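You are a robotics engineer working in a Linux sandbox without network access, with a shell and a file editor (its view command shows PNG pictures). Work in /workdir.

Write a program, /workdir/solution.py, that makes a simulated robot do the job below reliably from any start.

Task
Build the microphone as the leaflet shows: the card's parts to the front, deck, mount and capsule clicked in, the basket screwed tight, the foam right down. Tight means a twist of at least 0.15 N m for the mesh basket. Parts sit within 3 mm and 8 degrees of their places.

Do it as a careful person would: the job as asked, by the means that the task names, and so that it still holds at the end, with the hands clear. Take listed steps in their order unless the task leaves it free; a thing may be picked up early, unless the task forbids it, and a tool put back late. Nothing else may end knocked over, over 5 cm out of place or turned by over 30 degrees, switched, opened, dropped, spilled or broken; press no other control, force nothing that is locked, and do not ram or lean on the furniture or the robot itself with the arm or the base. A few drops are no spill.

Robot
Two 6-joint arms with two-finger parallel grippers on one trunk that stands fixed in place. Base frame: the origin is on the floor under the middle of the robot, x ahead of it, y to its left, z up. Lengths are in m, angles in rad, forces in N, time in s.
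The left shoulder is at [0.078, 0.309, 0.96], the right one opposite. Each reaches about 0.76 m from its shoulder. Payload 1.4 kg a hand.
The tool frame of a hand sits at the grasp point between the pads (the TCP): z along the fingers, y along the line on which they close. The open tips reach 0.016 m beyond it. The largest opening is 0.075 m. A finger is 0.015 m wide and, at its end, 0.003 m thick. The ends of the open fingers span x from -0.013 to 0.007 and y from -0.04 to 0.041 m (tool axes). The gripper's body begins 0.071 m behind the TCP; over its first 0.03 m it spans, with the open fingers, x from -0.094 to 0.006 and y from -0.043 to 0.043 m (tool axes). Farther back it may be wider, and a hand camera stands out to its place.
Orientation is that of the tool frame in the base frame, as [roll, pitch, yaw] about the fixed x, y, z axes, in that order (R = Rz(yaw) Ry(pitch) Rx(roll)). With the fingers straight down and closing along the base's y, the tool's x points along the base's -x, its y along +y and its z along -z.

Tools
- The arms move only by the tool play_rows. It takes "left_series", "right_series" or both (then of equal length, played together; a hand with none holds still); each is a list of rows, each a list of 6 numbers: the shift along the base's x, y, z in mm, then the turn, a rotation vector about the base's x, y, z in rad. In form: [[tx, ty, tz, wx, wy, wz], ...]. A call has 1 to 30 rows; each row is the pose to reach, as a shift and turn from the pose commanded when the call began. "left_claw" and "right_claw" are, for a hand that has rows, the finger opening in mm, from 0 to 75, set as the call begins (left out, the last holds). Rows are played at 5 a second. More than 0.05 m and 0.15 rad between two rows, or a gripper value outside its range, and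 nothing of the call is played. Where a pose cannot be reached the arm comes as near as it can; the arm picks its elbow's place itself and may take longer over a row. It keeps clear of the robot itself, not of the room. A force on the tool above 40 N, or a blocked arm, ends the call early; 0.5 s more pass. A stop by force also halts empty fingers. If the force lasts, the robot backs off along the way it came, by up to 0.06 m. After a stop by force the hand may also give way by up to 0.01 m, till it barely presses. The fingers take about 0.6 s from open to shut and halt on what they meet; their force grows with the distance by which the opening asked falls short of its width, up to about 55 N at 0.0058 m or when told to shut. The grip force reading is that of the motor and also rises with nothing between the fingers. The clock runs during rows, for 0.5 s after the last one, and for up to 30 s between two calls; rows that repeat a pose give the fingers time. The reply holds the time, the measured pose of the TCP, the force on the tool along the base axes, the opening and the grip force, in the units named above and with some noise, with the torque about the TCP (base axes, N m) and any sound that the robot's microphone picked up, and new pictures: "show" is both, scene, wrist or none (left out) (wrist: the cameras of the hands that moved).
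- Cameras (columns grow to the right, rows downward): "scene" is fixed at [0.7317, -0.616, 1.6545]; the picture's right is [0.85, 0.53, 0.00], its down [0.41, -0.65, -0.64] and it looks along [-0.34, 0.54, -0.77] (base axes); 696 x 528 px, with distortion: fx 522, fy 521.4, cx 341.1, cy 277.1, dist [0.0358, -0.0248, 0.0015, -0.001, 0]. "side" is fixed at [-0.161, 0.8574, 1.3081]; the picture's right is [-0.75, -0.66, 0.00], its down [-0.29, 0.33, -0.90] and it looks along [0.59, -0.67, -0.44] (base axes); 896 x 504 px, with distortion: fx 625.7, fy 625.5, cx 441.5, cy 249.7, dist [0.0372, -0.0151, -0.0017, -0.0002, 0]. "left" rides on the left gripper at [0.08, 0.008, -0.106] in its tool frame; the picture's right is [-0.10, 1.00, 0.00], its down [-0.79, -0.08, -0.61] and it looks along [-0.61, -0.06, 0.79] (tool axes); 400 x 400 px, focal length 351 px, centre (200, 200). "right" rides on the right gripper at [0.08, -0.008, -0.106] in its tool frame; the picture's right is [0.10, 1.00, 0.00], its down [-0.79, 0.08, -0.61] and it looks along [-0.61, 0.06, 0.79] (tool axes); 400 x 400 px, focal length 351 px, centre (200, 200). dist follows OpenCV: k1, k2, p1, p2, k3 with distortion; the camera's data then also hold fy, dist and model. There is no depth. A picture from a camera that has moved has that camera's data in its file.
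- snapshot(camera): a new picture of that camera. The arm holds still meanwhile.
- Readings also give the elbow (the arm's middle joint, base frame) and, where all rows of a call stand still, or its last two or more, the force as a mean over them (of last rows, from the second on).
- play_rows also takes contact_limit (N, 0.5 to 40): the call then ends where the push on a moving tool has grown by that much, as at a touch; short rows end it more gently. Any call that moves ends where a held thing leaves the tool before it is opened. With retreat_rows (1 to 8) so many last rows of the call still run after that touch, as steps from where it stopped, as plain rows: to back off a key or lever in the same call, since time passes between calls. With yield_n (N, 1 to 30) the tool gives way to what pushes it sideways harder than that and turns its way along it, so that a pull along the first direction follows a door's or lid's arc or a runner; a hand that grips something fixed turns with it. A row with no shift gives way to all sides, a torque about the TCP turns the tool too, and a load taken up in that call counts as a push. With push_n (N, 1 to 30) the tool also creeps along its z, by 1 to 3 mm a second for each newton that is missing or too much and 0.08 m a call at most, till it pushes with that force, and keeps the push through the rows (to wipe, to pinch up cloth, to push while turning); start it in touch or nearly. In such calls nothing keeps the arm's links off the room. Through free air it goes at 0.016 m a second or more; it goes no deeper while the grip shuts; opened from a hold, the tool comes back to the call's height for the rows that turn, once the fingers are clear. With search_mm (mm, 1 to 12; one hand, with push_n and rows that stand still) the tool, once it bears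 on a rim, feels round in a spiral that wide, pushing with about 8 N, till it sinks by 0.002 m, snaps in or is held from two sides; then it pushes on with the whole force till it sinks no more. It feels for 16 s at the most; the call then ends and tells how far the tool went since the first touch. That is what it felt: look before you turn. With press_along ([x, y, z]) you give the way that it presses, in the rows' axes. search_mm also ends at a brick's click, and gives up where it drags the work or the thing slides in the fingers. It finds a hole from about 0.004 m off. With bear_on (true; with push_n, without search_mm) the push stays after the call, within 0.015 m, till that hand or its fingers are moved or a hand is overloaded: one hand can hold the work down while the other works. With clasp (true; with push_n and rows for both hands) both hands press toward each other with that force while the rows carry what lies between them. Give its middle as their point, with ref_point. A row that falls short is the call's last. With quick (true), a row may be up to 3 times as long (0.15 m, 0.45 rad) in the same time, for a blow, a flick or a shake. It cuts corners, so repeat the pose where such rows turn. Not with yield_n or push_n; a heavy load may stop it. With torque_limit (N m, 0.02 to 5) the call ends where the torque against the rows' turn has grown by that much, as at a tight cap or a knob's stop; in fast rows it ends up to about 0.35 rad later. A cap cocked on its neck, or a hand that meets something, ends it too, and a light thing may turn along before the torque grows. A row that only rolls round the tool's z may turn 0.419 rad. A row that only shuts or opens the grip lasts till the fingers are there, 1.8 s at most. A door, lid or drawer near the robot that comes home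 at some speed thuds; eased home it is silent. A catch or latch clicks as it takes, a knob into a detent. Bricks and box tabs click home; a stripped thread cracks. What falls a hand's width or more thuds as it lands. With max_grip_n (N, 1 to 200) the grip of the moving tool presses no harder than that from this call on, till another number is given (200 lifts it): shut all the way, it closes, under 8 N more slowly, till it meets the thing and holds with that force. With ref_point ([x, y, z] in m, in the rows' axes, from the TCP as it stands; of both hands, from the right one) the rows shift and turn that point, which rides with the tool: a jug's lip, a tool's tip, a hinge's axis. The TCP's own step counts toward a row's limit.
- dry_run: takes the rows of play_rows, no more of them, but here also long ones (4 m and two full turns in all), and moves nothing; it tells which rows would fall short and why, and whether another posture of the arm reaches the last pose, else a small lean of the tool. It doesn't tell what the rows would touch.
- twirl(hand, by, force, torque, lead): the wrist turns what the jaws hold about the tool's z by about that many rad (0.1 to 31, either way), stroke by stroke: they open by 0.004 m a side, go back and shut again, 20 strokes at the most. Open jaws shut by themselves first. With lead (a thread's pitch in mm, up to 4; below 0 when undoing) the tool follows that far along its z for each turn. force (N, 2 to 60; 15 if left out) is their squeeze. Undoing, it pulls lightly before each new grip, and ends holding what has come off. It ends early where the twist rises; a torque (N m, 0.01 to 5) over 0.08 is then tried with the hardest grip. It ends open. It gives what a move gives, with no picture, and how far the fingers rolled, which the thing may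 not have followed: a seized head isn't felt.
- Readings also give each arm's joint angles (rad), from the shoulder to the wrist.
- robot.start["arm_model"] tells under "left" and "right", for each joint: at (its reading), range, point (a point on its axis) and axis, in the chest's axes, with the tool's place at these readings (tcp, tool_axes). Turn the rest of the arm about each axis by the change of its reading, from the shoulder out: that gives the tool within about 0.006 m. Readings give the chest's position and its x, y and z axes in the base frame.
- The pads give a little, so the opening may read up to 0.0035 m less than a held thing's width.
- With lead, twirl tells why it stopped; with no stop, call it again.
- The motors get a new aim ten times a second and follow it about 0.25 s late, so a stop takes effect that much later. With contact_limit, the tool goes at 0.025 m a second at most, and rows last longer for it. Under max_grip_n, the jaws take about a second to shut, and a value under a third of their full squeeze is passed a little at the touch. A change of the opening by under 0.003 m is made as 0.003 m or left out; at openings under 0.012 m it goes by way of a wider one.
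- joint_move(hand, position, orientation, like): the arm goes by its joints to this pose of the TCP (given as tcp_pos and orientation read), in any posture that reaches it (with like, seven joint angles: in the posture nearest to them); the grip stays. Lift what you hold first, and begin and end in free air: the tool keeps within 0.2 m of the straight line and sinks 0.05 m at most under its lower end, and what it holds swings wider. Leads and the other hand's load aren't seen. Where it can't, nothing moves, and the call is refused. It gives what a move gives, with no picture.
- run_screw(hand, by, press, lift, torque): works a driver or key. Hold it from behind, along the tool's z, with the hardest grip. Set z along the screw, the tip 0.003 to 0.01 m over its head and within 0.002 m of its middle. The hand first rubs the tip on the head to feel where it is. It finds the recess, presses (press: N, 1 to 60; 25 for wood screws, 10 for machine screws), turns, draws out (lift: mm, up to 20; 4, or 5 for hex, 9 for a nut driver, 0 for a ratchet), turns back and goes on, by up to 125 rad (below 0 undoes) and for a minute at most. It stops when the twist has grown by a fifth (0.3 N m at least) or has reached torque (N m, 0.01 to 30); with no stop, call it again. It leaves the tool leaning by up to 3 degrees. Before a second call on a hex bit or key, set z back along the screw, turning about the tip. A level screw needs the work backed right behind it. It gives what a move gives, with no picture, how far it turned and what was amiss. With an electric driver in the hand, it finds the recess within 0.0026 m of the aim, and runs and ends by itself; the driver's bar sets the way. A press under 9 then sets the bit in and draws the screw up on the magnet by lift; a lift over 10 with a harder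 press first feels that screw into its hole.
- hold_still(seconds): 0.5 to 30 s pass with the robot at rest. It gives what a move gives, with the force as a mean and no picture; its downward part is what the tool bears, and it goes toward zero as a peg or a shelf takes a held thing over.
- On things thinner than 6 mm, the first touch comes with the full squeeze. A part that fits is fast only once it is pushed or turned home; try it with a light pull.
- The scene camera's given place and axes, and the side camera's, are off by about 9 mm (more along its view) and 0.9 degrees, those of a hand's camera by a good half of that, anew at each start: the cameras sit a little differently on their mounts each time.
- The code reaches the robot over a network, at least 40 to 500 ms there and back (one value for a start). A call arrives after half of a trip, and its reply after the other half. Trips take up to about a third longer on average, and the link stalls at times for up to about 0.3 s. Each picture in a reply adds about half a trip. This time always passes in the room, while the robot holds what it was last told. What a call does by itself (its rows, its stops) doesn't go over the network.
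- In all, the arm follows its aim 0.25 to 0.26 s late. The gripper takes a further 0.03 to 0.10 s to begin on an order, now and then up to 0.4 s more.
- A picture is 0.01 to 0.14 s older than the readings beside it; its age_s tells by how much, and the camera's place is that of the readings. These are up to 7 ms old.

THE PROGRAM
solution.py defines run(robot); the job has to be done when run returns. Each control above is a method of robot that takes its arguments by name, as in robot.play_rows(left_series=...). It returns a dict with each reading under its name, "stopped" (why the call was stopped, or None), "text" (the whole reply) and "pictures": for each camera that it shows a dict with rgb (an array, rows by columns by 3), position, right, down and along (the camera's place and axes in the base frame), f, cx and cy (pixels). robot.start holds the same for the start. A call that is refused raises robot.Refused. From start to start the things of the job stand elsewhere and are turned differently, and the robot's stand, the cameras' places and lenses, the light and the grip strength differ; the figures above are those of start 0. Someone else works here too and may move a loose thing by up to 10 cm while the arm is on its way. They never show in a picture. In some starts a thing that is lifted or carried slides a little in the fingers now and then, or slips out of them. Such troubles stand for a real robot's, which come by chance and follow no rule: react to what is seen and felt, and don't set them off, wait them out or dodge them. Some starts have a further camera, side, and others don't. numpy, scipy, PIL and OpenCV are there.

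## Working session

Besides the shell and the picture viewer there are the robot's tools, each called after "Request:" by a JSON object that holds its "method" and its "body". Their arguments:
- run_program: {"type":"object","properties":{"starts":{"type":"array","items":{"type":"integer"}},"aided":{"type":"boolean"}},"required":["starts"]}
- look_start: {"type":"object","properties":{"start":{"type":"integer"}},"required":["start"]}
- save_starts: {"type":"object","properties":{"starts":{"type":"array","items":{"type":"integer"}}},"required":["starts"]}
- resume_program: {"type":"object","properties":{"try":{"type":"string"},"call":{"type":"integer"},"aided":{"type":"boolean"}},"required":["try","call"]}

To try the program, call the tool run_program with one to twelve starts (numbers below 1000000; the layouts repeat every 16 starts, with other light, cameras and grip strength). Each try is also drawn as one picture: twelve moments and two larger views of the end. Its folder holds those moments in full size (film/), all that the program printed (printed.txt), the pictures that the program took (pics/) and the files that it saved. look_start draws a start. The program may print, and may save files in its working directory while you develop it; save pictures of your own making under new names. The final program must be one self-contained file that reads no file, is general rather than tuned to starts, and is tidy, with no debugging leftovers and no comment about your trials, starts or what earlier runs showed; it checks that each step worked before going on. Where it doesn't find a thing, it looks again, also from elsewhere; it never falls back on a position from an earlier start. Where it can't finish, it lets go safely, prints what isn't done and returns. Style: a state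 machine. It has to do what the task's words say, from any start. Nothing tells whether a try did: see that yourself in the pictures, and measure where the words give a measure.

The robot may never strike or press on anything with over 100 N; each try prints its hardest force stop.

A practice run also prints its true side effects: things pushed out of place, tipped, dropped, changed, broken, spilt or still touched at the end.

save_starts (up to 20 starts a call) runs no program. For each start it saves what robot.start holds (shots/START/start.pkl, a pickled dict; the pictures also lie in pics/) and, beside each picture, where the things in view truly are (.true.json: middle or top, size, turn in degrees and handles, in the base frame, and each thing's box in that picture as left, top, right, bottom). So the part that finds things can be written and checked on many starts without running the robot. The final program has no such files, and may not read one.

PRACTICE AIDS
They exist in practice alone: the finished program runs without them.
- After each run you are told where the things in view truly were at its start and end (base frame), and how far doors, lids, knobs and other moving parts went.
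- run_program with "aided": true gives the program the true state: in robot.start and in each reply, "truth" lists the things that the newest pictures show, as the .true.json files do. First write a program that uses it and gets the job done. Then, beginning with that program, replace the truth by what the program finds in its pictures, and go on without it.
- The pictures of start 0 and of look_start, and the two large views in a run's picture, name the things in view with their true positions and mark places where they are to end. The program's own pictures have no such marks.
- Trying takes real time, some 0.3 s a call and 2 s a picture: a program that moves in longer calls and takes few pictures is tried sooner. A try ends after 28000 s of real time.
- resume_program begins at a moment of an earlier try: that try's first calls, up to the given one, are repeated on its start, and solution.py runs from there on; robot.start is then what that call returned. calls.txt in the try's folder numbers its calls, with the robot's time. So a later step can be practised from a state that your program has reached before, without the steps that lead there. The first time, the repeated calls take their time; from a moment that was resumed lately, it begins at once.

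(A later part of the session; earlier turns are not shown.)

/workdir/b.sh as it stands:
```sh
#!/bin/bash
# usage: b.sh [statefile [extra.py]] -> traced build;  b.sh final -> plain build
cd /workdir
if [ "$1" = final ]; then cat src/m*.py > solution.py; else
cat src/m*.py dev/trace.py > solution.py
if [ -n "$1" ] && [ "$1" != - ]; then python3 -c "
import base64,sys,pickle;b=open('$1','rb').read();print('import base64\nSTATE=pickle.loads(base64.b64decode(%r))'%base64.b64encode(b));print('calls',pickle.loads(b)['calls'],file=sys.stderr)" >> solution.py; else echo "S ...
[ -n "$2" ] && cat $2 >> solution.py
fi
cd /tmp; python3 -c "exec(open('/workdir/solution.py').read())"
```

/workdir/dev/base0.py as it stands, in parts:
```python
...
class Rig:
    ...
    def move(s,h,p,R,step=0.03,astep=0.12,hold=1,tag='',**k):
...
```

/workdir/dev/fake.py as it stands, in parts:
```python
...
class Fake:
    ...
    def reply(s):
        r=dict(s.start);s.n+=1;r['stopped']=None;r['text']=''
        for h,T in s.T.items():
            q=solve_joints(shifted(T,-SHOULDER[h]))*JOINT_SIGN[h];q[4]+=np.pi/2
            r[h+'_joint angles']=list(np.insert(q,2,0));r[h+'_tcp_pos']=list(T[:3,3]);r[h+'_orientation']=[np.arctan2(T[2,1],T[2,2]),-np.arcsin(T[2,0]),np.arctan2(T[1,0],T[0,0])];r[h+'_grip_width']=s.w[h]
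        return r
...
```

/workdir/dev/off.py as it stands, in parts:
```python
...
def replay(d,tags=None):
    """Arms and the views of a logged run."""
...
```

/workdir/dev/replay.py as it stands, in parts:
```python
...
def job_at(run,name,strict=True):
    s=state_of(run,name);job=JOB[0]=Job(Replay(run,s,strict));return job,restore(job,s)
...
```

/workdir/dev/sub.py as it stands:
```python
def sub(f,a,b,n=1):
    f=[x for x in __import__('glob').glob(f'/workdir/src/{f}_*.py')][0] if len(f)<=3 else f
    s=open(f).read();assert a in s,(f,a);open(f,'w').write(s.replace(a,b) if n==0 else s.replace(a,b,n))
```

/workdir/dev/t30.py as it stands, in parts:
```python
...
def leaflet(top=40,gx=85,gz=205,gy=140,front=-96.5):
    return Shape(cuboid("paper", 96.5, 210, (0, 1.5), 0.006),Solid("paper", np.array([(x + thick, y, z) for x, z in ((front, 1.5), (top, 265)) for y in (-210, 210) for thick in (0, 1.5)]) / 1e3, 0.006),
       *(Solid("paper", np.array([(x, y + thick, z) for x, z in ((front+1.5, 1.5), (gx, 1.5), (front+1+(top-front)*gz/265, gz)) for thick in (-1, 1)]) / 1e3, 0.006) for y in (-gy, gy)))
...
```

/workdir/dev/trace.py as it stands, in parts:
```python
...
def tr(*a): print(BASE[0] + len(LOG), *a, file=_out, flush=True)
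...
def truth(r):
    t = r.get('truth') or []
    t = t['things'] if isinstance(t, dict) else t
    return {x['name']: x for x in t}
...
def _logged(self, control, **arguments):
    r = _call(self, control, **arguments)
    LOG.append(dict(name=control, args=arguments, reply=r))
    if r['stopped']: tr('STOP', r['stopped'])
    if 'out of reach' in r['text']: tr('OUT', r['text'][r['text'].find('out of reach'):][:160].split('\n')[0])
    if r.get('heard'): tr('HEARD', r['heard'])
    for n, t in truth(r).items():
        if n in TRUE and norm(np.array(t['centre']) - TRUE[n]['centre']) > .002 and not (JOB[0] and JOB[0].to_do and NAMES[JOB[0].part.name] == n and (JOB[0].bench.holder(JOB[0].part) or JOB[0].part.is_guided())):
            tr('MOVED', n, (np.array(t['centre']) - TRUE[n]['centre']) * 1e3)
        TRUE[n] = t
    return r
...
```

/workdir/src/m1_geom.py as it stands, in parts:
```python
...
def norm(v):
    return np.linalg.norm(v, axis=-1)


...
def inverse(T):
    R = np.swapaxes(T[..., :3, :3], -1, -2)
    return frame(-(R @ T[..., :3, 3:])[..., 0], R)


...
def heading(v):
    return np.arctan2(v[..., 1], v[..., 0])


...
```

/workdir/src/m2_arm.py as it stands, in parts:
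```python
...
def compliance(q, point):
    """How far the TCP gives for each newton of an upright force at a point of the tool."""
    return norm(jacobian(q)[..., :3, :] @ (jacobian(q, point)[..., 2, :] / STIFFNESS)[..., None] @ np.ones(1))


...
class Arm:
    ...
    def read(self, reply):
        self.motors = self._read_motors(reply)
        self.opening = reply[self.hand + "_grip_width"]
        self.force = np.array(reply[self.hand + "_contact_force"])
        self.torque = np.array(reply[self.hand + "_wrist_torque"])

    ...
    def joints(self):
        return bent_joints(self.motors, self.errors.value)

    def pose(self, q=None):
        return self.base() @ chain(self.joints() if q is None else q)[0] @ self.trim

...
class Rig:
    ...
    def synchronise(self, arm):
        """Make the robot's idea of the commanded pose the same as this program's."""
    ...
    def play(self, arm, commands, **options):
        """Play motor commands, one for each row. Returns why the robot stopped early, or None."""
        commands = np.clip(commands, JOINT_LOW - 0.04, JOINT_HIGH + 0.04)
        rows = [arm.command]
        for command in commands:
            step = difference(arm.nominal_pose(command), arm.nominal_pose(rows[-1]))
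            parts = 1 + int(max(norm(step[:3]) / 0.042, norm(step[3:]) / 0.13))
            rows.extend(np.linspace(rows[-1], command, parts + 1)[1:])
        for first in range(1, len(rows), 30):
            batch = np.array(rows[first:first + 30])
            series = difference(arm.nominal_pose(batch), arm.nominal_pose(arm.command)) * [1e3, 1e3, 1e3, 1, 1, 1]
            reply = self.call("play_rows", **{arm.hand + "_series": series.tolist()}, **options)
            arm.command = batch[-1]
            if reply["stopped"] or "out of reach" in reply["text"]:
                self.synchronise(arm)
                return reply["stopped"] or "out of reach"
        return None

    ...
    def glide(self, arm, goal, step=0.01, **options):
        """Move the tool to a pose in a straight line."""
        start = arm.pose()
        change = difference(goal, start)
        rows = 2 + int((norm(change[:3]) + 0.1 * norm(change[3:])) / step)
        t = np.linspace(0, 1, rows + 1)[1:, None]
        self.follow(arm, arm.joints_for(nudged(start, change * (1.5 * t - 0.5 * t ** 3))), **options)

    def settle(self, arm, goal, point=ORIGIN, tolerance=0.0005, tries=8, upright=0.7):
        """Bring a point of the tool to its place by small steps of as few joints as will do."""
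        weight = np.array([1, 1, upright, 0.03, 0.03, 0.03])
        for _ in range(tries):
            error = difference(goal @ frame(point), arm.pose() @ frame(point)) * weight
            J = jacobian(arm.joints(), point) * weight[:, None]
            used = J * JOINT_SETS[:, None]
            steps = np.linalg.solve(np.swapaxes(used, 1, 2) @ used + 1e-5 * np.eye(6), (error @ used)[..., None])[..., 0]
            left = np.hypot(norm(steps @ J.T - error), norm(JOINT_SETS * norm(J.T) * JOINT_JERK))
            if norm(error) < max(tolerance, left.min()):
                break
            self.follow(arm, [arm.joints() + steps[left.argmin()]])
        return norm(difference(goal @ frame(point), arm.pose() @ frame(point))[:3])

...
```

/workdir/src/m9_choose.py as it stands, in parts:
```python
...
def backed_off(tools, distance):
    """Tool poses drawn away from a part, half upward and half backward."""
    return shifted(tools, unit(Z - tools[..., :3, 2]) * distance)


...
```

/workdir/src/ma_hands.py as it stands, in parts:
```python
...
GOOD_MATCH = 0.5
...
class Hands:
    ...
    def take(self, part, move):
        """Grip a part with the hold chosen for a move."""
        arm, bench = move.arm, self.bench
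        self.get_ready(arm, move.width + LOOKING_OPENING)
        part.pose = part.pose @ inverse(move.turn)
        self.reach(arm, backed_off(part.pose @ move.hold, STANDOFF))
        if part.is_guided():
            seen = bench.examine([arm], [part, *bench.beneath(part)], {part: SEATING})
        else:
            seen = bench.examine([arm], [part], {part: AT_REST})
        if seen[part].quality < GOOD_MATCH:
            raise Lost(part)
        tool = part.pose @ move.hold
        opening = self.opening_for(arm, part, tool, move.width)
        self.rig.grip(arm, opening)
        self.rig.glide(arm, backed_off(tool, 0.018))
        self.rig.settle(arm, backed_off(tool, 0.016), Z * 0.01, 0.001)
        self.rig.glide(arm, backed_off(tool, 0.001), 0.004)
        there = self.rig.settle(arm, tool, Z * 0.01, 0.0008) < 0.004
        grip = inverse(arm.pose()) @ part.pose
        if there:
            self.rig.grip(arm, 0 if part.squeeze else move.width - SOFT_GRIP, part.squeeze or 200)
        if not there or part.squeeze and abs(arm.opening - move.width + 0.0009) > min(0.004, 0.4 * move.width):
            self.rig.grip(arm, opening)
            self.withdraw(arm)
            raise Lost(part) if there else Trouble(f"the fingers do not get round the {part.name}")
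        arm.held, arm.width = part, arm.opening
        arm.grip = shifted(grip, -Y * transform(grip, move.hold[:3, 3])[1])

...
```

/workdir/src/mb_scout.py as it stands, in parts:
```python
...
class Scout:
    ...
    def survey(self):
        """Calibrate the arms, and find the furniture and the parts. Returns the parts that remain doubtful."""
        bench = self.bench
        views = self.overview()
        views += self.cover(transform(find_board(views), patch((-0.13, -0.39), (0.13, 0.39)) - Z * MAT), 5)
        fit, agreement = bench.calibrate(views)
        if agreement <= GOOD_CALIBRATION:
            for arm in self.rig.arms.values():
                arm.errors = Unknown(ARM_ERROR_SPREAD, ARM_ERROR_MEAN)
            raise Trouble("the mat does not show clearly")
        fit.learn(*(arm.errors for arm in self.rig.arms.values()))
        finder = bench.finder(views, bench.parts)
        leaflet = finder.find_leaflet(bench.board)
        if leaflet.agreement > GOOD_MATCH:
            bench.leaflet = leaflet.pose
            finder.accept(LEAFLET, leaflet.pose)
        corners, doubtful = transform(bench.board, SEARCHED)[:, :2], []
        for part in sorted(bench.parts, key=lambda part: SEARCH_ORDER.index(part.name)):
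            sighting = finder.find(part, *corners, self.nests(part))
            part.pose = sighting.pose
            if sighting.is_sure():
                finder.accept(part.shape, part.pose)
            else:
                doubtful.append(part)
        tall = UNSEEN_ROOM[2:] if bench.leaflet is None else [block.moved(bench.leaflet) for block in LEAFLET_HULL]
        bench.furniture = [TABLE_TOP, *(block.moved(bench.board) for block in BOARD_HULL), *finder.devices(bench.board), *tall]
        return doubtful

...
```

```bash
cd /workdir && grep -h "leaflet" runs/044_start39/trace.txt; cat > /tmp/e.py <<'EOF'
exec(open('dev/sub.py').read())
sub('m2','''            if reply["stopped"] or "out of reach" in reply["text"]:
                self.synchronise(arm)
                return reply["stopped"] or "out of reach"
''','''            amiss = re.search("out of reach|leant on something", reply["text"])
            if reply["stopped"] or amiss:
                self.synchronise(arm)
                return reply["stopped"] or amiss[0]
''')
sub('m2','''        """Bring a point of the tool to its place by small steps of as few joints as will do."""
        weight = np.array([1, 1, upright, 0.03, 0.03, 0.03])
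''','''        """Bring a point of the tool to its place by small steps of as few joints as will do. Returns how far off it stays."""
        weight, before = np.array([1, 1, upright, 0.03, 0.03, 0.03]), np.inf
''')
sub('m2','''            if norm(error) < max(tolerance, left.min()):
                break
''','''            if norm(error) < max(tolerance, left.min()) or norm(error) > max(0.006, 0.8 * before):
                break
            before = norm(error)
''')
sub('ma','''        self.rig.settle(arm, backed_off(tool, 0.016), Z * 0.01, 0.001)
        self.rig.glide(arm, backed_off(tool, 0.001), 0.004)
        there = self.rig.settle(arm, tool, Z * 0.01, 0.0008) < 0.004
''','''        there = self.rig.settle(arm, backed_off(tool, 0.016), Z * 0.01, 0.001) < 0.006
        if there:
            self.rig.glide(arm, backed_off(tool, 0.001), 0.004)
            there = self.rig.settle(arm, tool, Z * 0.01, 0.0008) < 0.004
''')
sub('mb','if leaflet.agreement > GOOD_MATCH:','if leaflet.agreement > 0.6:')
s=open('dev/trace.py').read()
s=s.replace("    if r.get('heard'): tr(","    if 'leant' in r['text']: tr('LEANT', re.findall('.*leant.*', r['text']))\n    if r.get('heard'): tr(")
open('dev/trace.py','w').write(s)
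EOF
python3 /tmp/e.py; grep -h "leaflet" runs/045*/trace.txt; cat dev/sum.py; ./b.sh
```

```text
67   leaflet 0.60 [538.1 577.2 760. ]
213 MOVED microphone leaflet [ 6. -1.  0.]
311 MOVED microphone leaflet [10. 17.  4.]
312 MOVED microphone leaflet [2. 1. 2.]
315 MOVED microphone leaflet [-6. 17. -6.]
31   leaflet 0.97 [506.6 505.4 760. ]
32   leaflet 0.96 [523.6 487.3 760. ]
32   leaflet 0.84 [439.  536.5 760. ]
32   leaflet 0.87 [538.9 552.3 760. ]
32   leaflet 0.94 [435.7 611.9 760. ]
32   leaflet 0.91 [538.4 442.1 760. ]
"""usage: sum.py RUN...: one condensed paragraph per try"""
import sys,re,glob
for pat in sys.argv[1:]:
  for f in sorted(glob.glob(f'/workdir/runs/{pat}*/trace.txt')):
    out=[];last=None;cur=None
    for l in open(f):
        w=l.split()
        if len(w)<2 or not w[0].isdigit(): out.append(l.strip()[:150]);continue
        n,k=w[0],w[1]
        if k=='CHOOSE' and w[2]!=cur: cur=w[2];out.append(f'\n  {n} {cur}:')
        elif k=='move': out.append(f"{w[2][0]}{w[5][4:]}w{w[4][1:]}{'>mat' if 'goal=(' in l else '' if 'through=True' in l else '*'}")
        elif k=='HEARD': out.append(f"<{n} {' '.join(w[2:])}>")
        elif k in('TROUBLE','STOP','OUT','MOVED'): out.append(f"[{n} {k} {' '.join(w[2:])[:70]}]")
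        elif k=='stroke': out.append(f'TIGHT({w[2]}: '+' '.join(w[-6:])+')' if w[3]=='True' else 's')
        elif k=='press' and int(w[2])>10: out.append(f'p{w[2]}')
        elif k=='sink' and float(w[3][1:])>float(w[2])+3.6: out.append(f'rim({n})')
        elif k in('PUSH_HOME','GIVE_UP'): out.append(k.lower())
        elif k=='find' and cur: out.append(f"find({w[2]} {w[3]} {l[l.find('err'):].strip()})")
        elif k=='find' and (float(w[3][3:])<.62): out.append(f"find({w[2]} {w[3]} {l[l.find('err'):].strip()})")
        elif k=='ex' and w[2]=='T' and 'TRUE' in l and cur==w[3] and last=='CHECK': out.append('='+re.sub(r' +',' ',l[l.find('TRUE')+5:].strip()))
        if k.isupper() and k not in('HEARD','MOVED','STOP','OUT'): last=k
    print(f.split('/')[-2],n,' '.join(out))
```

Request:
{"method": "run_program", "body": {"starts": [76,73,65,79,77,71], "aided": true}}

```text
start 76: the program ran to its end; ended at 1812 s after 758 calls; force stops 0; side effects: none; picture: runs/048_start76/film.png
truly, at the start (base frame, m): microphone foot middle [0.558, -0.101, 0.833], turned 120.0 degrees; circuit card middle [0.436, -0.007, 0.774], turned -5.0 degrees; body tube middle [0.597, 0.022, 0.809], turned -42.0 degrees; foam hood middle [0.497, -0.385, 0.801], turned 48.0 degrees; capsule deck middle [0.525, 0.116, 0.78], turned 18.0 degrees; capsule mount middle [0.447, 0.105, 0.774], turned 136.0 degrees; microphone capsule middle [0.464, -0.246, 0.794], turned -90.0 degrees; mesh basket middle [0.534, -0.268, 0.792], turned 9.0 degrees; microphone kit board middle [0.509, -0.116, 0.779], turned -90.0 degrees
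truly, at the end (base frame, m): microphone foot middle [0.476, -0.116, 0.833], turned 88.0 degrees; circuit card middle [0.482, -0.117, 0.856], turned 88.0 degrees; body tube middle [0.476, -0.116, 0.857], turned -68.0 degrees; foam hood middle [0.477, -0.116, 0.955], turned 90.0 degrees; capsule deck middle [0.476, -0.116, 0.902], turned -92.0 degrees; capsule mount middle [0.476, -0.116, 0.916], turned 87.0 degrees; microphone capsule middle [0.476, -0.116, 0.944], turned -93.0 degrees; mesh basket middle [0.476, -0.116, 0.942], turned 96.0 degrees; microphone leaflet middle [0.535, 0.437, 0.893], turned -93.0 degrees
truly, parts that move: cassette deck power switch turns from 0 (shut) to 50 (open) degrees: 0 at the start, 0 to 0 on the way, 0 at the end; cable tester test button slides from 0 (shut) to 2 (open) mm: -0 at the start, -0 to -0 on the way, -0 at the end; cassette deck rewind button slides from 0 (shut) to 2 (open) mm: -0 at the start, -0 to -0 on the way, -0 at the end; cassette deck forward button slides from 0 (shut) to 2 (open) mm: -0 at the start, -0 to -0 on the way, -0 at the end; cassette deck play button slides from 0 (shut) to 2 (open) mm: -0 at the start, -0 to -0 on the way, -0 at the end; cassette deck stop button slides from 0 (shut) to 2 (open) mm: -0 at the start, -0 to -0 on the way, -0 at the end; cassette deck dub button slides from 0 (shut) to 2 (open) mm: -0 at the start, -0 to -0 on the way, -0 at the end; cassette deck input knob turns from 0 (shut) to 270 (open) degrees: 162 at the start, 162 to 162 on the way, 162 at the end
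set_down: a move ended early (stopped in row 13 (right hand): the held thing left the tool; the commanded pose is now the measured one)
The microphone is built.

start 73: the program ran to its end; ended at 1416 s after 603 calls; force stops 0; side effects: none; picture: runs/048_start73/film.png
truly, at the start (base frame, m): microphone foot middle [0.404, -0.083, 0.833], turned -17.0 degrees; circuit card middle [0.432, 0.068, 0.774], turned -82.0 degrees; body tube middle [0.448, 0.252, 0.8], turned -135.0 degrees; foam hood middle [0.422, -0.4, 0.798], turned 47.0 degrees; capsule deck middle [0.511, 0.117, 0.78], turned -89.0 degrees; capsule mount middle [0.413, 0.108, 0.774], turned -35.0 degrees; microphone capsule middle [0.433, -0.234, 0.794], turned -89.0 degrees; mesh basket middle [0.51, -0.238, 0.792], turned 178.0 degrees; microphone kit board middle [0.475, -0.103, 0.779], turned -89.0 degrees; cassette deck power switch middle [0.659, 0.11, 0.835], turned to 0.0 degrees (shut 0.0, open 50.0); cassette deck rewind button middle [0.645, 0.035, 0.826], slid to -0.0 (shut 0.0, open 0.002); cassette deck play button middle [0.645, -0.005, 0.826], slid to -0.0 (shut 0.0, open 0.002); cassette deck forward button middle [0.645, -0.045, 0.826], slid to -0.0 (shut 0.0, open 0.002); cable tester test button middle [0.642, 0.295, 0.807], slid to -0.0 (shut 0.0, open 0.002); disc writer verify button middle [0.63, -0.453, 0.802], slid to -0.0 (shut 0.0, open 0.002); cassette deck stop button middle [0.645, -0.085, 0.826], slid to -0.0 (shut 0.0, open 0.002)
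truly, at the end (base frame, m): microphone foot middle [0.401, -0.084, 0.833], turned 89.0 degrees; circuit card middle [0.407, -0.084, 0.856], turned 89.0 degrees; body tube middle [0.402, -0.084, 0.857], turned 105.0 degrees; foam hood middle [0.401, -0.084, 0.955], turned 128.0 degrees; capsule deck middle [0.401, -0.084, 0.902], turned -92.0 degrees; capsule mount middle [0.401, -0.084, 0.916], turned 89.0 degrees; microphone capsule middle [0.401, -0.084, 0.944], turned -91.0 degrees; mesh basket middle [0.401, -0.084, 0.942], turned 157.0 degrees; microphone leaflet middle [0.449, 0.531, 0.893], turned -90.0 degrees; microphone kit board middle [0.476, -0.103, 0.779], turned -89.0 degrees; cable tester test button middle [0.642, 0.295, 0.807], slid to -0.0 (shut 0.0, open 0.002); disc writer write button middle [0.63, -0.337, 0.802], slid to -0.0 (shut 0.0, open 0.002); red test lead first plug middle [0.62, 0.466, 0.766], turned 180.0 degrees; disc writer verify button middle [0.63, -0.453, 0.802], slid to -0.0 (shut 0.0, open 0.002)
truly, parts that move: cassette deck power switch turns from 0 (shut) to 50 (open) degrees: 0 at the start, 0 to 0 on the way, 0 at the end; cassette deck rewind button slides from 0 (shut) to 2 (open) mm: -0 at the start, -0 to -0 on the way, -0 at the end; cassette deck play button slides from 0 (shut) to 2 (open) mm: -0 at the start, -0 to -0 on the way, -0 at the end; cassette deck forward button slides from 0 (shut) to 2 (open) mm: -0 at the start, -0 to -0 on the way, -0 at the end; cable tester test button slides from 0 (shut) to 2 (open) mm: -0 at the start, -0 to -0 on the way, -0 at the end; disc writer verify button slides from 0 (shut) to 2 (open) mm: -0 at the start, -0 to -0 on the way, -0 at the end; cassette deck stop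 button slides from 0 (shut) to 2 (open) mm: -0 at the start, -0 to -0 on the way, -0 at the end; disc writer write button slides from 0 (shut) to 2 (open) mm: -0 at the start, -0 to -0 on the way, -0 at the end
The microphone is built.

start 65: the program ran to its end; ended at 1853 s after 852 calls; force stops 0; side effects: none; picture: runs/048_start65/film.png
truly, at the start (base frame, m): microphone foot middle [0.489, 0.031, 0.833], turned -15.0 degrees; circuit card middle [0.495, 0.178, 0.774], turned 69.0 degrees; body tube middle [0.437, 0.233, 0.809], turned -11.0 degrees; foam hood middle [0.483, -0.203, 0.801], turned -51.0 degrees; capsule deck middle [0.591, 0.204, 0.78], turned -103.0 degrees; capsule mount middle [0.486, 0.225, 0.783], turned -92.0 degrees; microphone capsule middle [0.474, -0.125, 0.794], turned -92.0 degrees; mesh basket middle [0.573, -0.114, 0.792], turned 99.0 degrees; microphone leaflet middle [0.539, 0.558, 0.893], turned -88.0 degrees; disc writer verify button middle [0.68, -0.453, 0.802], slid to -0.0 (shut 0.0, open 0.002)
truly, at the end (base frame, m): microphone foot middle [0.484, -0.011, 0.833], turned 88.0 degrees; body tube middle [0.484, -0.011, 0.857], turned -99.0 degrees; foam hood middle [0.479, -0.206, 0.801], turned -52.0 degrees; capsule deck middle [0.484, -0.011, 0.902], turned -94.0 degrees; capsule mount middle [0.484, -0.011, 0.916], turned -93.0 degrees; microphone capsule middle [0.484, -0.011, 0.944], turned -93.0 degrees; mesh basket middle [0.544, -0.188, 0.792], turned -151.0 degrees; microphone leaflet middle [0.539, 0.558, 0.893], turned -88.0 degrees
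truly, parts that move: disc writer verify button slides from 0 (shut) to 2 (open) mm: -0 at the start, -0 to -0 on the way, -0 at the end; cassette deck rewind button slides from 0 (shut) to 2 (open) mm: -0 at the start, -0 to -0 on the way, -0 at the end; cassette deck play button slides from 0 (shut) to 2 (open) mm: -0 at the start, -0 to -0 on the way, -0 at the end; cassette deck power switch turns from 0 (shut) to 50 (open) degrees: 0 at the start, 0 to 0 on the way, 0 at the end; cassette deck forward button slides from 0 (shut) to 2 (open) mm: -0 at the start, -0 to -0 on the way, -0 at the end; cassette deck stop button slides from 0 (shut) to 2 (open) mm: -0 at the start, -0 to -0 on the way, -0 at the end; cassette deck dub button slides from 0 (shut) to 2 (open) mm: -0 at the start, -0 to -0 on the way, -0 at the end; battery drawer slides from 0 (shut) to 336 (open) mm: 0 at the start, 0 to 0 on the way, 0 at the end
take: the fingers do not get round the basket
take: the fingers do not get round the basket
take: the basket is not where it was expected
insert: the basket does not go in
insert: the basket does not go in
insert: the basket does not go in
insert: the basket does not go in
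insert: the basket does not go in
insert: the basket does not go in
insert: the basket does not go in
Not done: basket, foam

start 79: the program ran to its end; ended at 1650 s after 638 calls; force stops 0; side effects: none; picture: runs/048_start79/film.png
truly, at the start (base frame, m): microphone foot middle [0.51, 0.097, 0.833], turned -158.0 degrees; circuit card middle [0.41, 0.161, 0.802], turned -91.0 degrees; body tube middle [0.497, 0.361, 0.8], turned -69.0 degrees; foam hood middle [0.501, -0.222, 0.801], turned -153.0 degrees; capsule deck middle [0.502, 0.25, 0.78], turned -91.0 degrees; capsule mount middle [0.412, 0.259, 0.774], turned 131.0 degrees; microphone capsule middle [0.427, -0.072, 0.774], turned 76.0 degrees; mesh basket middle [0.511, -0.078, 0.792], turned 8.0 degrees; cable tester test button middle [0.642, 0.395, 0.807], slid to -0.0 (shut 0.0, open 0.002); cassette deck power switch middle [0.659, 0.21, 0.835], turned to 0.0 degrees (shut 0.0, open 50.0); microphone leaflet middle [0.47, 0.622, 0.893], turned -87.0 degrees; microphone kit board middle [0.46, 0.03, 0.779], turned -91.0 degrees; disc writer verify button middle [0.63, -0.353, 0.802], slid to -0.0 (shut 0.0, open 0.002); cassette deck rewind button middle [0.645, 0.135, 0.826], slid to -0.0 (shut 0.0, open 0.002); cassette deck play button middle [0.645, 0.095, 0.826], slid to -0.0 (shut 0.0, open 0.002); disc writer write button middle [0.63, -0.237, 0.802], slid to -0.0 (shut 0.0, open 0.002)
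truly, at the end (base frame, m): microphone foot middle [0.427, 0.028, 0.833], turned -93.0 degrees; circuit card middle [0.421, 0.028, 0.856], turned -93.0 degrees; body tube middle [0.427, 0.028, 0.857], turned 150.0 degrees; foam hood middle [0.427, 0.028, 0.955], turned -109.0 degrees; capsule deck middle [0.427, 0.028, 0.902], turned -92.0 degrees; capsule mount middle [0.427, 0.028, 0.916], turned 88.0 degrees; microphone capsule middle [0.427, 0.028, 0.944], turned 86.0 degrees; mesh basket middle [0.427, 0.028, 0.942], turned -128.0 degrees; microphone leaflet middle [0.47, 0.622, 0.893], turned -87.0 degrees; disc writer verify button middle [0.63, -0.353, 0.802], slid to -0.0 (shut 0.0, open 0.002)
truly, parts that move: cable tester test button slides from 0 (shut) to 2 (open) mm: -0 at the start, -0 to -0 on the way, -0 at the end; cassette deck power switch turns from 0 (shut) to 50 (open) degrees: 0 at the start, 0 to 0 on the way, 0 at the end; disc writer verify button slides from 0 (shut) to 2 (open) mm: -0 at the start, -0 to -0 on the way, -0 at the end; cassette deck rewind button slides from 0 (shut) to 2 (open) mm: -0 at the start, -0 to -0 on the way, -0 at the end; cassette deck play button slides from 0 (shut) to 2 (open) mm: -0 at the start, -0 to -0 on the way, -0 at the end; disc writer write button slides from 0 (shut) to 2 (open) mm: -0 at the start, -0 to -0 on the way, -0 at the end; cassette deck forward button slides from 0 (shut) to 2 (open) mm: -0 at the start, -0 to -0 on the way, -0 at the end; cassette deck stop button slides from 0 (shut) to 2 (open) mm: -0 at the start, -0 to -0 on the way, -0 at the end
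The microphone is built.

start 77: the program ran to its end; ended at 1557 s after 576 calls; force stops 0; side effects: none; picture: runs/048_start77/film.png
truly, at the start (base frame, m): microphone foot middle [0.443, 0.024, 0.833], turned -2.0 degrees; circuit card middle [0.393, 0.122, 0.774], turned -153.0 degrees; body tube middle [0.405, 0.391, 0.785], turned -176.0 degrees; foam hood middle [0.31, -0.168, 0.799], turned 141.0 degrees; capsule deck middle [0.477, 0.26, 0.78], turned -83.0 degrees; capsule mount middle [0.372, 0.265, 0.783], turned -90.0 degrees; microphone capsule middle [0.375, -0.085, 0.794], turned -90.0 degrees; mesh basket middle [0.488, -0.068, 0.792], turned 79.0 degrees; microphone kit board middle [0.419, 0.046, 0.779], turned -90.0 degrees; disc writer verify button middle [0.58, -0.353, 0.802], slid to -0.0 (shut 0.0, open 0.002); cassette deck power switch middle [0.609, 0.21, 0.835], turned to 0.0 degrees (shut 0.0, open 50.0); cassette deck rewind button middle [0.595, 0.135, 0.826], slid to -0.0 (shut 0.0, open 0.002); drum sampler erase button middle [0.585, -0.525, 0.807], slid to -0.0 (shut 0.0, open 0.002); cassette deck play button middle [0.595, 0.095, 0.826], slid to -0.0 (shut 0.0, open 0.002); cable tester test button middle [0.592, 0.395, 0.807], slid to -0.0 (shut 0.0, open 0.002); disc writer write button middle [0.58, -0.237, 0.802], slid to -0.0 (shut 0.0, open 0.002)
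truly, at the end (base frame, m): microphone foot middle [0.386, 0.001, 0.833], turned 87.0 degrees; circuit card middle [0.392, 0.0, 0.856], turned 87.0 degrees; body tube middle [0.386, 0.001, 0.857], turned -29.0 degrees; foam hood middle [0.385, 0.001, 0.955], turned 167.0 degrees; capsule deck middle [0.386, 0.001, 0.902], turned -94.0 degrees; capsule mount middle [0.386, 0.001, 0.916], turned -92.0 degrees; microphone capsule middle [0.386, 0.001, 0.944], turned -92.0 degrees; mesh basket middle [0.386, 0.001, 0.942], turned -166.0 degrees; microphone leaflet middle [0.41, 0.62, 0.893], turned -92.0 degrees; disc writer verify button middle [0.58, -0.353, 0.802], slid to -0.0 (shut 0.0, open 0.002); cable tester test button middle [0.592, 0.395, 0.807], slid to -0.0 (shut 0.0, open 0.002); disc writer write button middle [0.58, -0.237, 0.802], slid to -0.0 (shut 0.0, open 0.002); drum sampler erase button middle [0.585, -0.525, 0.807], slid to -0.0 (shut 0.0, open 0.002); cassette deck power switch middle [0.609, 0.21, 0.835], turned to 0.0 degrees (shut 0.0, open 50.0); drum sampler play button middle [0.615, -0.525, 0.807], slid to -0.0 (shut 0.0, open 0.002); microphone kit board middle [0.419, 0.046, 0.779], turned -90.0 degrees
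truly, parts that move: disc writer verify button slides from 0 (shut) to 2 (open) mm: -0 at the start, -0 to -0 on the way, -0 at the end; cassette deck power switch turns from 0 (shut) to 50 (open) degrees: 0 at the start, 0 to 0 on the way, 0 at the end; cassette deck rewind button slides from 0 (shut) to 2 (open) mm: -0 at the start, -0 to -0 on the way, -0 at the end; drum sampler erase button slides from 0 (shut) to 2 (open) mm: -0 at the start, -0 to -0 on the way, -0 at the end; cassette deck play button slides from 0 (shut) to 2 (open) mm: -0 at the start, -0 to -0 on the way, -0 at the end; cable tester test button slides from 0 (shut) to 2 (open) mm: -0 at the start, -0 to -0 on the way, -0 at the end; disc writer write button slides from 0 (shut) to 2 (open) mm: -0 at the start, -0 to -0 on the way, -0 at the end; cassette deck forward button slides from 0 (shut) to 2 (open) mm: -0 at the start, -0 to -0 on the way, -0 at the end
The microphone is built.

start 71: the program ran to its end; ended at 769 s after 238 calls; force stops 0; side effects: none; picture: runs/048_start71/film.png
truly, at the start (base frame, m): microphone foot middle [0.542, -0.051, 0.833], turned -177.0 degrees; circuit card middle [0.458, 0.024, 0.774], turned -53.0 degrees; body tube middle [0.419, -0.11, 0.809], turned -13.0 degrees; foam hood middle [0.493, -0.271, 0.801], turned -159.0 degrees; capsule deck middle [0.543, 0.186, 0.78], turned -88.0 degrees; capsule mount middle [0.468, 0.168, 0.774], turned 162.0 degrees; microphone capsule middle [0.473, -0.167, 0.794], turned -88.0 degrees; mesh basket middle [0.561, -0.149, 0.792], turned 162.0 degrees; microphone leaflet middle [0.536, 0.479, 0.893], turned -87.0 degrees; microphone kit board middle [0.513, -0.035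, 0.779], turned -88.0 degrees; cassette deck dub button middle [0.695, -0.125, 0.826], slid to -0.0 (shut 0.0, open 0.002); cassette deck stop button middle [0.695, -0.085, 0.826], slid to -0.0 (shut 0.0, open 0.002)
truly, at the end (base frame, m): microphone foot middle [0.494, -0.052, 0.833], turned 91.0 degrees; circuit card middle [0.609, -0.028, 0.772], turned -87.0 degrees; body tube middle [0.802, -0.021, 0.083], turned -79.0 degrees; foam hood middle [0.493, -0.271, 0.801], turned -159.0 degrees; capsule deck middle [0.543, 0.186, 0.78], turned -88.0 degrees; capsule mount middle [0.468, 0.168, 0.774], turned 162.0 degrees; microphone capsule middle [0.473, -0.167, 0.794], turned -88.0 degrees; mesh basket middle [0.56, -0.151, 0.792], turned -111.0 degrees; microphone leaflet middle [0.536, 0.479, 0.893], turned -87.0 degrees
truly, parts that move: cassette deck dub button slides from 0 (shut) to 2 (open) mm: -0 at the start, -0 to -0 on the way, -0 at the end; cassette deck stop button slides from 0 (shut) to 2 (open) mm: -0 at the start, -0 to -0 on the way, -0 at the end; cassette deck rewind button slides from 0 (shut) to 2 (open) mm: -0 at the start, -0 to -0 on the way, -0 at the end; cassette deck play button slides from 0 (shut) to 2 (open) mm: -0 at the start, -0 to -0 on the way, -0 at the end; cassette deck power switch turns from 0 (shut) to 50 (open) degrees: 0 at the start, 0 to 0 on the way, 0 at the end; cassette deck forward button slides from 0 (shut) to 2 (open) mm: -0 at the start, -0 to -0 on the way, -0 at the end; cable tester test button slides from 0 (shut) to 2 (open) mm: -0 at the start, -0 to -0 on the way, -0 at the end; cassette deck input knob turns from 0 (shut) to 270 (open) degrees: 162 at the start, 162 to 162 on the way,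 162 at the end
set_down: a move ended early (stopped in row 30 (right hand): the arm was blocked; the commanded pose is now the measured one)
take: the card is not where it was expected
choose: no hand has a way to move the card
choose: no hand has a way to move the card
choose: no hand has a way to move the card
choose: no hand has a way to move the card
choose: no hand has a way to move the card
choose: no hand has a way to move the card
choose: no hand has a way to move the card
choose: no hand has a way to move the card
choose: no hand has a way to move the card
Not done: card, tube, deck, mount, capsule, basket, foam
```

```bash
cd /workdir; python3 dev/sum.py 048_start7[3679] | cut -c1-330; sed -n '/CHOOSE foot/,$p' runs/048_start71/trace.txt | cut -c1-170 | head -60
```

```text
048_start73 602 
  32 foot: l30w37>mat [49 MOVED mesh basket [ 0. -2. 0.]] 
  60 card: r80w32>mat r80w32* =xy[6. 0.] z54 yaw0 tilt1 
  125 tube: l40w46 =xy[1. 0.] z48 yaw15 tilt0 
  184 deck: l20w46 <214 snap> p24 =xy[0. 0.] z122 yaw179 tilt0 
  222 mount: l80w16* =xy[0. 0.] z133 yaw-1 tilt0 push_home p18 <283 snap> p21 =xy[0. 0.] z132 yaw-1 tilt0 
  289 capsule: r20w32 rim(315) <326 snap> p18 =xy[0. 0.] z153 yaw179 tilt0 
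  333 basket: r60w45* =xy[0. 0.] z141 yaw67 tilt0 s s s s s s s s TIGHT(18.9: 24 31 30 26 36 deck-1) =xy[0. 0.] z138 yaw68 tilt0 
  563 foam: r30w58 [577 STOP stopped in row 1 (right hand): the held thing left the tool; the comma] =xy[0. 0.] z154 yaw39 tilt0
048_start76 757 
  31 foot: r30w37>mat [44 MOVED mesh basket [ 0. -2. 0.]] [46 STOP stopped in row 13 (right hand): the held thing left the tool; the comm] [47 TROUBLE a move ended early (stopped in row 13 (right hand): the held thing lef] find(foot agr0.89 err[10.7  6.   0.6]) r20w37>mat r20w37>mat 
  109 card: r70w32>mat r70w32* =xy[ 6. -1.] z54 yaw-1 tilt0 
  165 tube: l40w46 rim(201) =xy[0. 0.] z48 yaw-156 tilt0 
  229 deck: l40w46* =xy[0. 0.] z123 yaw179 tilt0 push_home <296 snap> p24 =xy[0. 0.] z122 yaw-180 tilt0 
  302 mount: l90w16* =xy[0. 0.] z133 yaw-1 tilt0 push_home p18 <389 snap> p21 =xy[0. 0.] z132 yaw-1 tilt0 
  395 capsule: r30w32 <429 snap> p18 =xy[0. 0.] z153 yaw179 tilt0 
  436 basket: r120w45>mat l90w45* =xy[0. 0.] z141 yaw8 tilt0 s s s s s s s s s s TIGHT(19.1: 28 29 24 30 41 deck0) =xy[0. 0.] z138 yaw8 tilt0 
  723 foam: r30w58 [734 STOP stopped in row 1 (right hand): the held thing left the tool; the comma] =xy[1. 0.] z154 yaw2 tilt0
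048_start77 574 
  30 foot: l20w37>mat 
  55 card: l100w32>mat l80w32* =xy[ 6. -1.] z54 yaw0 tilt0 
  109 tube: l50w46* =xy[-1. -1.] z48 yaw-117 tilt180 
  161 deck: l20w46 <194 snap> p24 =xy[0. 0.] z122 yaw179 tilt0 
  201 mount: l20w16 p18 p21 <231 snap> p24 =xy[0. 0.] z132 yaw-179 tilt0 
  238 capsule: l30w32 p18 <262 snap> p21 =xy[0. 0.] z153 yaw-180 tilt0 
  269 basket: r110w45>mat r80w45* =xy[0. 0.] z141 yaw106 tilt0 s s s s s s s s <492 pop> <495 snap> s TIGHT(19.2: 18 17 12 27 41 deck-1) =xy[0. 0.] z138 yaw107 tilt0 
  534 foam: l30w58 [549 STOP stopped in row 1 (left hand): the held thing left the tool; the comman] =xy[-1. 0.] z154 yaw80 tilt0
048_start79 637 
  32 foot: l20w37>mat [48 MOVED mesh basket [-1. 2. 0.]] 
  56 card: l30w2* =xy[-6. 0.] z54 yaw0 tilt1 
  85 tube: l40w46 rim(146) =xy[0. 0.] z48 yaw-117 tilt0 
  155 deck: l20w46 <183 snap> p24 =xy[0. 0.] z122 yaw0 tilt0 
  190 mount: l80w16* =xy[0. 0.] z133 yaw-180 tilt0 push_home p18 p21 <252 snap> p24 =xy[0. 0.] z132 yaw-180 tilt0 
  260 capsule: r105w32>mat [272 MOVED microphone capsule [-2. -1. 0.]] r50w32* =xy[0. 0.] z155 yaw179 tilt0 push_home p18 <327 snap> p21 =xy[0. 0.] z153 yaw179 tilt0 
  333 basket: r110w45>mat [364 MOVED mesh basket [-3. -1. 0.]] r80w45* =xy[0. 0.] z141 yaw-35 tilt0 s s s s s s s s s TIGHT(18.9: 25 29 23 25 45 deck1) =xy[0. 0.] z138 yaw-35 tilt0 
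  578 foam: r30w58 [588 STOP stopped in row 1 (right hand): the held thing left the tool; the comma] =xy[-4. -2.] z180 yaw-18 tilt9 push_home =xy[0. 0.] z154 yaw-16 tilt0
33 CHOOSE foot t88
33   move right cost-2.3 w37 lean50 through=False goal=(array([482.2, -42.7, 769. ]), array([ 0.,  0., 10.]))
33 TAKE foot t88
37   ex  foot 98/96/219 d[-0.1 -0.1  0.1 -0.   0.   1. ] 
52   taken w36.9/36.8 dev[ 0.  -0.1  0.1]
53 MOVED mesh basket [-1. -2.  0.]
53 SET_DOWN foot t153
54 STOP stopped in row 30 (right hand): the arm was blocked; the commanded pose is now the measured one
55 TROUBLE a move ended early (stopped in row 30 (right hand): the arm was blocked; the commanded pose is now the measured one)
55 RECOVER foot t162
57 MOVED body tube [-3. -3.  1.]
57 LOCATE foot t165
57 CHOOSE foot t165
57   move right cost-1.1 w36 lean49 through=False goal=(array([502.2, -42.7, 769. ]), array([ 0.,  0., 10.]))
57 TAKE foot t165
57 SET_DOWN foot t165
58 HEARD thud, thud, thud, thud
58 MOVED circuit card [102. -59.   0.]
58 MOVED body tube [ 386.   92. -727.]
59 MOVED circuit card [ 5. -1.  0.]
60 MOVED circuit card [ 2. -1.  0.]
61 MOVED circuit card [13. -5.  0.]
65   ex  foot 91/95/272 d[-0.4 -0.6  0.2  0.1 -0.1  1.3] 
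65 CHOOSE foot t182
65   move right cost1.9 w37 lean30 through=False goal=(array([482.2, -42.7, 769. ]), array([ 0.,  0., 10.]))
65 TAKE foot t182
68   ex  foot 64/91/330 d[ 3.   0.7  0.2 -0.1 -0.   0.9] 
81   taken w37.1/36.8 dev[ 0.  -0.2  0.8]
82 MOVED circuit card [-5. -3.  0.]
82 SET_DOWN foot t212
87 MOVED circuit card [34. 17. -2.]
89   ex  foot 95/92/487 d[ 3.7 -0.1  0.1  0.   0.  -0.7] 
89 CHOOSE foot t227
89 NEXT_PART foot t227
89 CHOOSE card t227
89   move left cost8.5 w32 lean80 through=False goal=None
89 TAKE card t227
95   ex  card 0/19/128 d[-1.1 -0.9  0.  -0.   0.   0.9] 
95 TROUBLE the card is not where it was expected
95 RECOVER card t245
98 LOCATE card t254
108   find card agr0.69 odds2.16 n3955 at[596.1 -18.4 773. ] up[ 9.7  0.3 -2.4] err[-12.9   9.6   1. ]
108 CHOOSE card t284
108 TROUBLE no hand has a way to move the card
108 RECOVER card t284
110 LOCATE card t294
122   find card agr0.57 odds1.16 n6239 at[596.6 -18.8 772.9] up[ 9.7  0.4 -2.4] err[-12.4   9.2   0.9]
140   find card agr0.87 odds2.24 n1186 at[598.4 -18.7 771.4] up[-9.6 -0.3  2.6] err[-10.6   9.3  -0.6]
140 CHOOSE card t387
140 TROUBLE no hand has a way to move the card
140 RECOVER card t387
142 LOCATE card t401
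154   find card agr0.67 odds1.90 n5235 at[597.9 -18.8 772.6] up[ 9.7  0.4 -2.4] err[-11.1   9.2   0.6]
154 CHOOSE card t442
154 TROUBLE no hand has a way to move the card
154 RECOVER card t442
156 LOCATE card t451
167   find card agr0.84 odds2.15 n3923 at[597.9 -17.8 771.7] up[-9.6 -0.6  2.6] err[-11.1  10.2  -0.3]
167 CHOOSE card t493
167 TROUBLE no hand has a way to move the card
```

View /workdir/runs/048_start71/film.png

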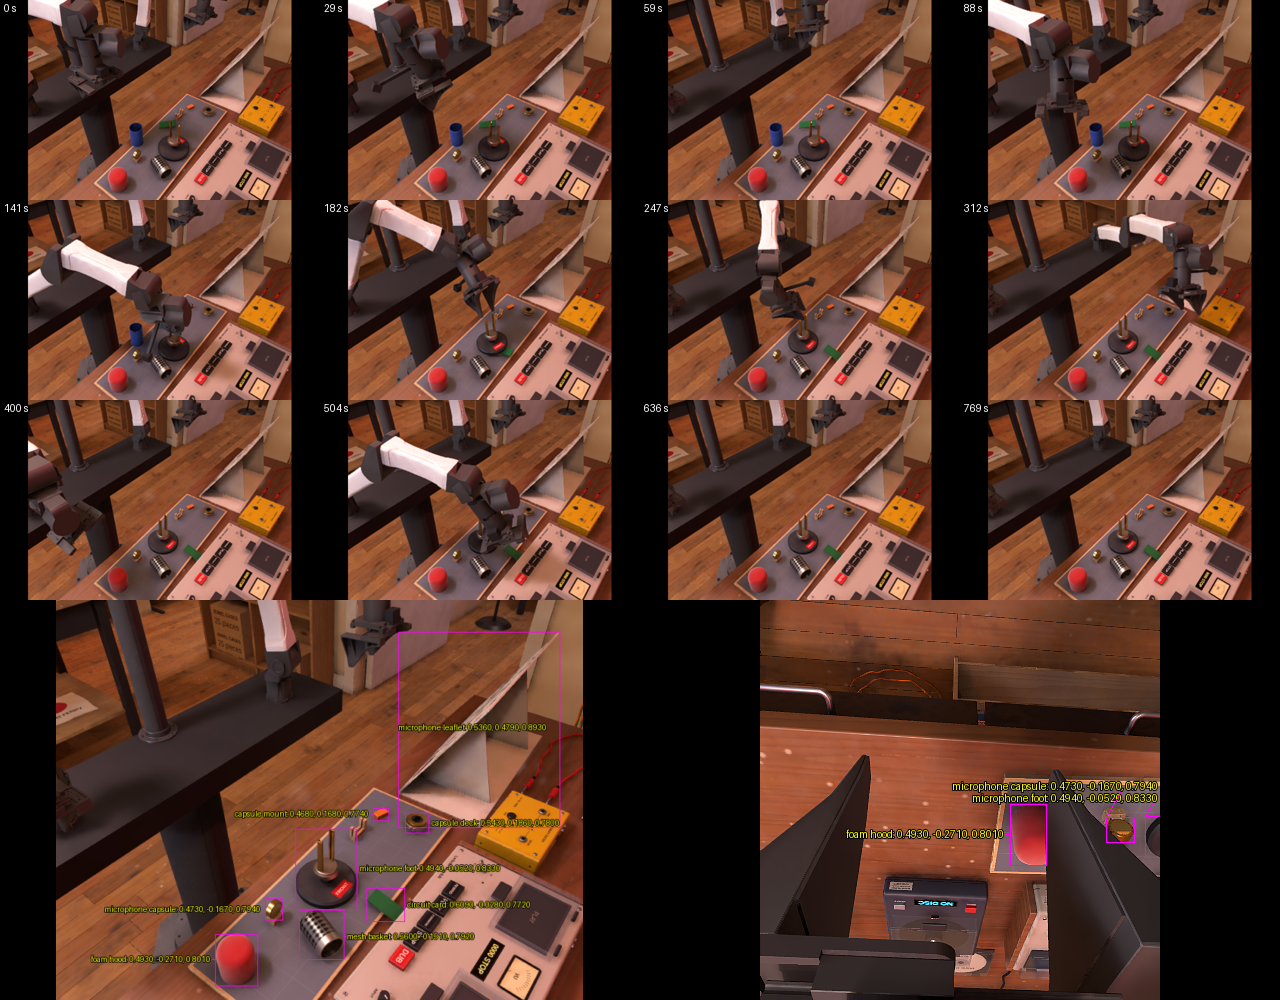

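```bash
cd /workdir && cat > /tmp/g.py <<'EOF'
exec(open('/workdir/dev/replay.py').read().split("if __name__")[0])
np.set_printoptions(precision=0,suppress=True,linewidth=200)
for run,st,calls in (('048_start71','0033_take',range(51,60)),('048_start76','0031_take',range(42,51))):
    job,_=job_at(run,st,False);b=job.bench;arm=job.move.arm;d=job.robot.d
    print(run,'goal',job.move.goal[:3,3]*1e3,np.degrees(heading(job.move.goal[:2,0])),np.degrees(heading(b.foot.pose[:2,0])))
    for c in calls:
        l=d['log'][c-1];r=l['reply'];arm.read(r);T=truth(r).get('microphone foot')
        rows=l['args'].get(arm.hand+'_series',[[0]*6]);q=arm.joints()
        print(c,l['name'][:5],len(rows),np.array(rows[-1][:3]),np.degrees(q),arm.pose()[:3,3]*1e3,arm.force,round(arm.opening*1e3,1),'give %.0f'%(13.3e3*compliance(q,inverse(job.move.hold)[:3,3])),T and (np.array(T['centre'])*1e3,round(T['tilt'])),r['stopped'] and r['stopped'][:60],r.get('heard'))
EOF
OMP_NUM_THREADS=1 python3 /tmp/g.py; grep -h -A1 "CHOOSE foot" runs/04[3458]*/trace.txt | grep move | awk '{print $4,$6}' | sort | uniq -c | sort -k3 | awk '{printf "%s %s | ",$2,$3}'
```

```text
048_start71 goal [482. -43. 769.] 78.27624454485644 -176.14400726912416
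51 play_ 4 [-0.  0. -0.] [ 18.  57.  50.  60. -48. -71.] [534. -48. 883.] [-3.  0.  0.] 55.1 give 77 (array([542., -51., 833.]), 0) None None
52 play_ 1 [0. 0. 0.] [ 18.  57.  50.  60. -48. -71.] [534. -47. 883.] [-2.  0.  0.] 36.9 give 77 (array([542., -51., 833.]), 0) None None
53 play_ 14 [  7.  22. 122.] [ 18.  56.  39.  70. -48. -71.] [535. -47. 935.] [ -4.  -0. -14.] 36.9 give 77 (array([544., -52., 881.]), 1) None None
54 play_ 30 [-37.  79. 162.] [39. 25. 77. 37.  4.  4.] [ 458.   13. 1006.] [ -1.  -0. -12.] 36.9 give 90 (array([466.,   5., 953.]), 7) stopped in row 30 (right hand): the arm was blocked; the com None
55 joint 1 [0 0 0] [39. 27. 78. 41.  4.  4.] [444.   1. 969.] [-0. -0. -9.] 36.9 give 70 (array([447., -10., 918.]), 15) None None
56 play_ 1 [0 0 0] [39. 27. 79. 42.  4.  4.] [439.  -3. 962.] [ -2.  -2. -11.] 36.9 give 66 (array([441., -15., 912.]), 16) None None
57 play_ 4 [-20. -16. -44.] [39. 29. 81. 44.  4.  4.] [426. -12. 934.] [  0.   1. -10.] 36.4 give 52 (array([426., -25., 884.]), 18) None None
58 play_ 16 [ 58. -41. -55.] [39. 33. 90. 23. 32. 39.] [490. -32. 894.] [-4. -1. -3.] 36.9 give 89 (array([504., -36., 843.]), 2) None thud, thud, thud, thud
59 play_ 9 [ -0.   0. -17.] [39. 33. 91. 21. 32. 39.] [493. -32. 892.] [-1.  1.  1.] 36.9 give 92 (array([508., -37., 842.]), 3) None None
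048_start76 goal [ 485. -111.  769.] 90.86533083412556 120.97098531963918
42 play_ 4 [-0. -0.  0.] [21. 50. 57. 43. -5. -9.] [568. -95. 886.] [ 0. -0.  1.] 55.0 give 90 (array([ 558., -101.,  833.]), 0) None None
43 play_ 4 [-0.  0. -0.] [21. 50. 57. 43. -6. -9.] [566. -95. 884.] [1. 1. 0.] 55.0 give 89 (array([ 558., -101.,  833.]), 0) None None
44 play_ 1 [0. 0. 0.] [21. 50. 57. 43. -5. -9.] [566. -95. 884.] [ 0. -0.  1.] 37.0 give 89 (array([ 558., -101.,  833.]), 0) None None
45 play_ 14 [ 35.  15. 124.] [21. 52. 49. 51. -6. -9.] [568. -94. 911.] [ -1.   0. -16.] 37.0 give 86 (array([ 556., -101.,  858.]), 1) None None
46 play_ 24 [-84. -18. -39.] [24. 33. 69. 36.  6. 11.] [549. -88. 984.] [2. 1. 1.] 0.0 give 114 (array([ 519., -105.,  833.]), 0) stopped in row 13 (right hand): the held thing left the tool None
47 joint 1 [0 0 0] [24. 33. 69. 36.  6. 11.] [550. -88. 984.] [ 0.  0. -0.] 0.0 give 114 (array([ 519., -105.,  833.]), 0) None None
48 play_ 1 [0 0 0] [24. 33. 69. 36.  6. 11.] [550. -88. 984.] [-0.  0. -0.] 0.0 give 114 (array([ 519., -105.,  833.]), 0) None None
49 play_ 4 [ 0. -0. -0.] [24. 33. 69. 36.  6. 11.] [550. -88. 984.] [ 0. -0. -1.] 0.0 give 114 (array([ 519., -105.,  833.]), 0) None None
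50 play_ 26 [-316. -271.   30.] [-19. -10. 109.  76.  -2. -19.] [ 242. -378. 1001.] [-2. -1. -0.] 0.0 give 19 (array([ 519., -105.,  833.]), 0) None None
cost-5.3 lean0 | cost-0.9 lean10 | cost-3.8 lean10 | cost0.3 lean10 | cost0.6 lean10 | cost-3.9 lean10 | cost-0.3 lean20 | cost1.5 lean20 | cost2.2 lean20 | cost2.3 lean20 | cost6.6 lean20 | cost-3.4 lean20 | cost-5.5 lean20 | cost-5.8 lean20 | cost-1.2 lean30 | cost-1.4 lean30 | cost-1.9 lean30 | cost-2.3 lean30 | cost-4.3 lean30 | cost-4.4 lean30 | cost1.9 lean30 | cost-1.1 lean30 | cost-3.8 lean30 | cost-3.0 lean40 | cost-3.1 lean40 | cost-1.1 lean49 | cost-1.6 lean50 | cost-2.3 lean50 | 
```

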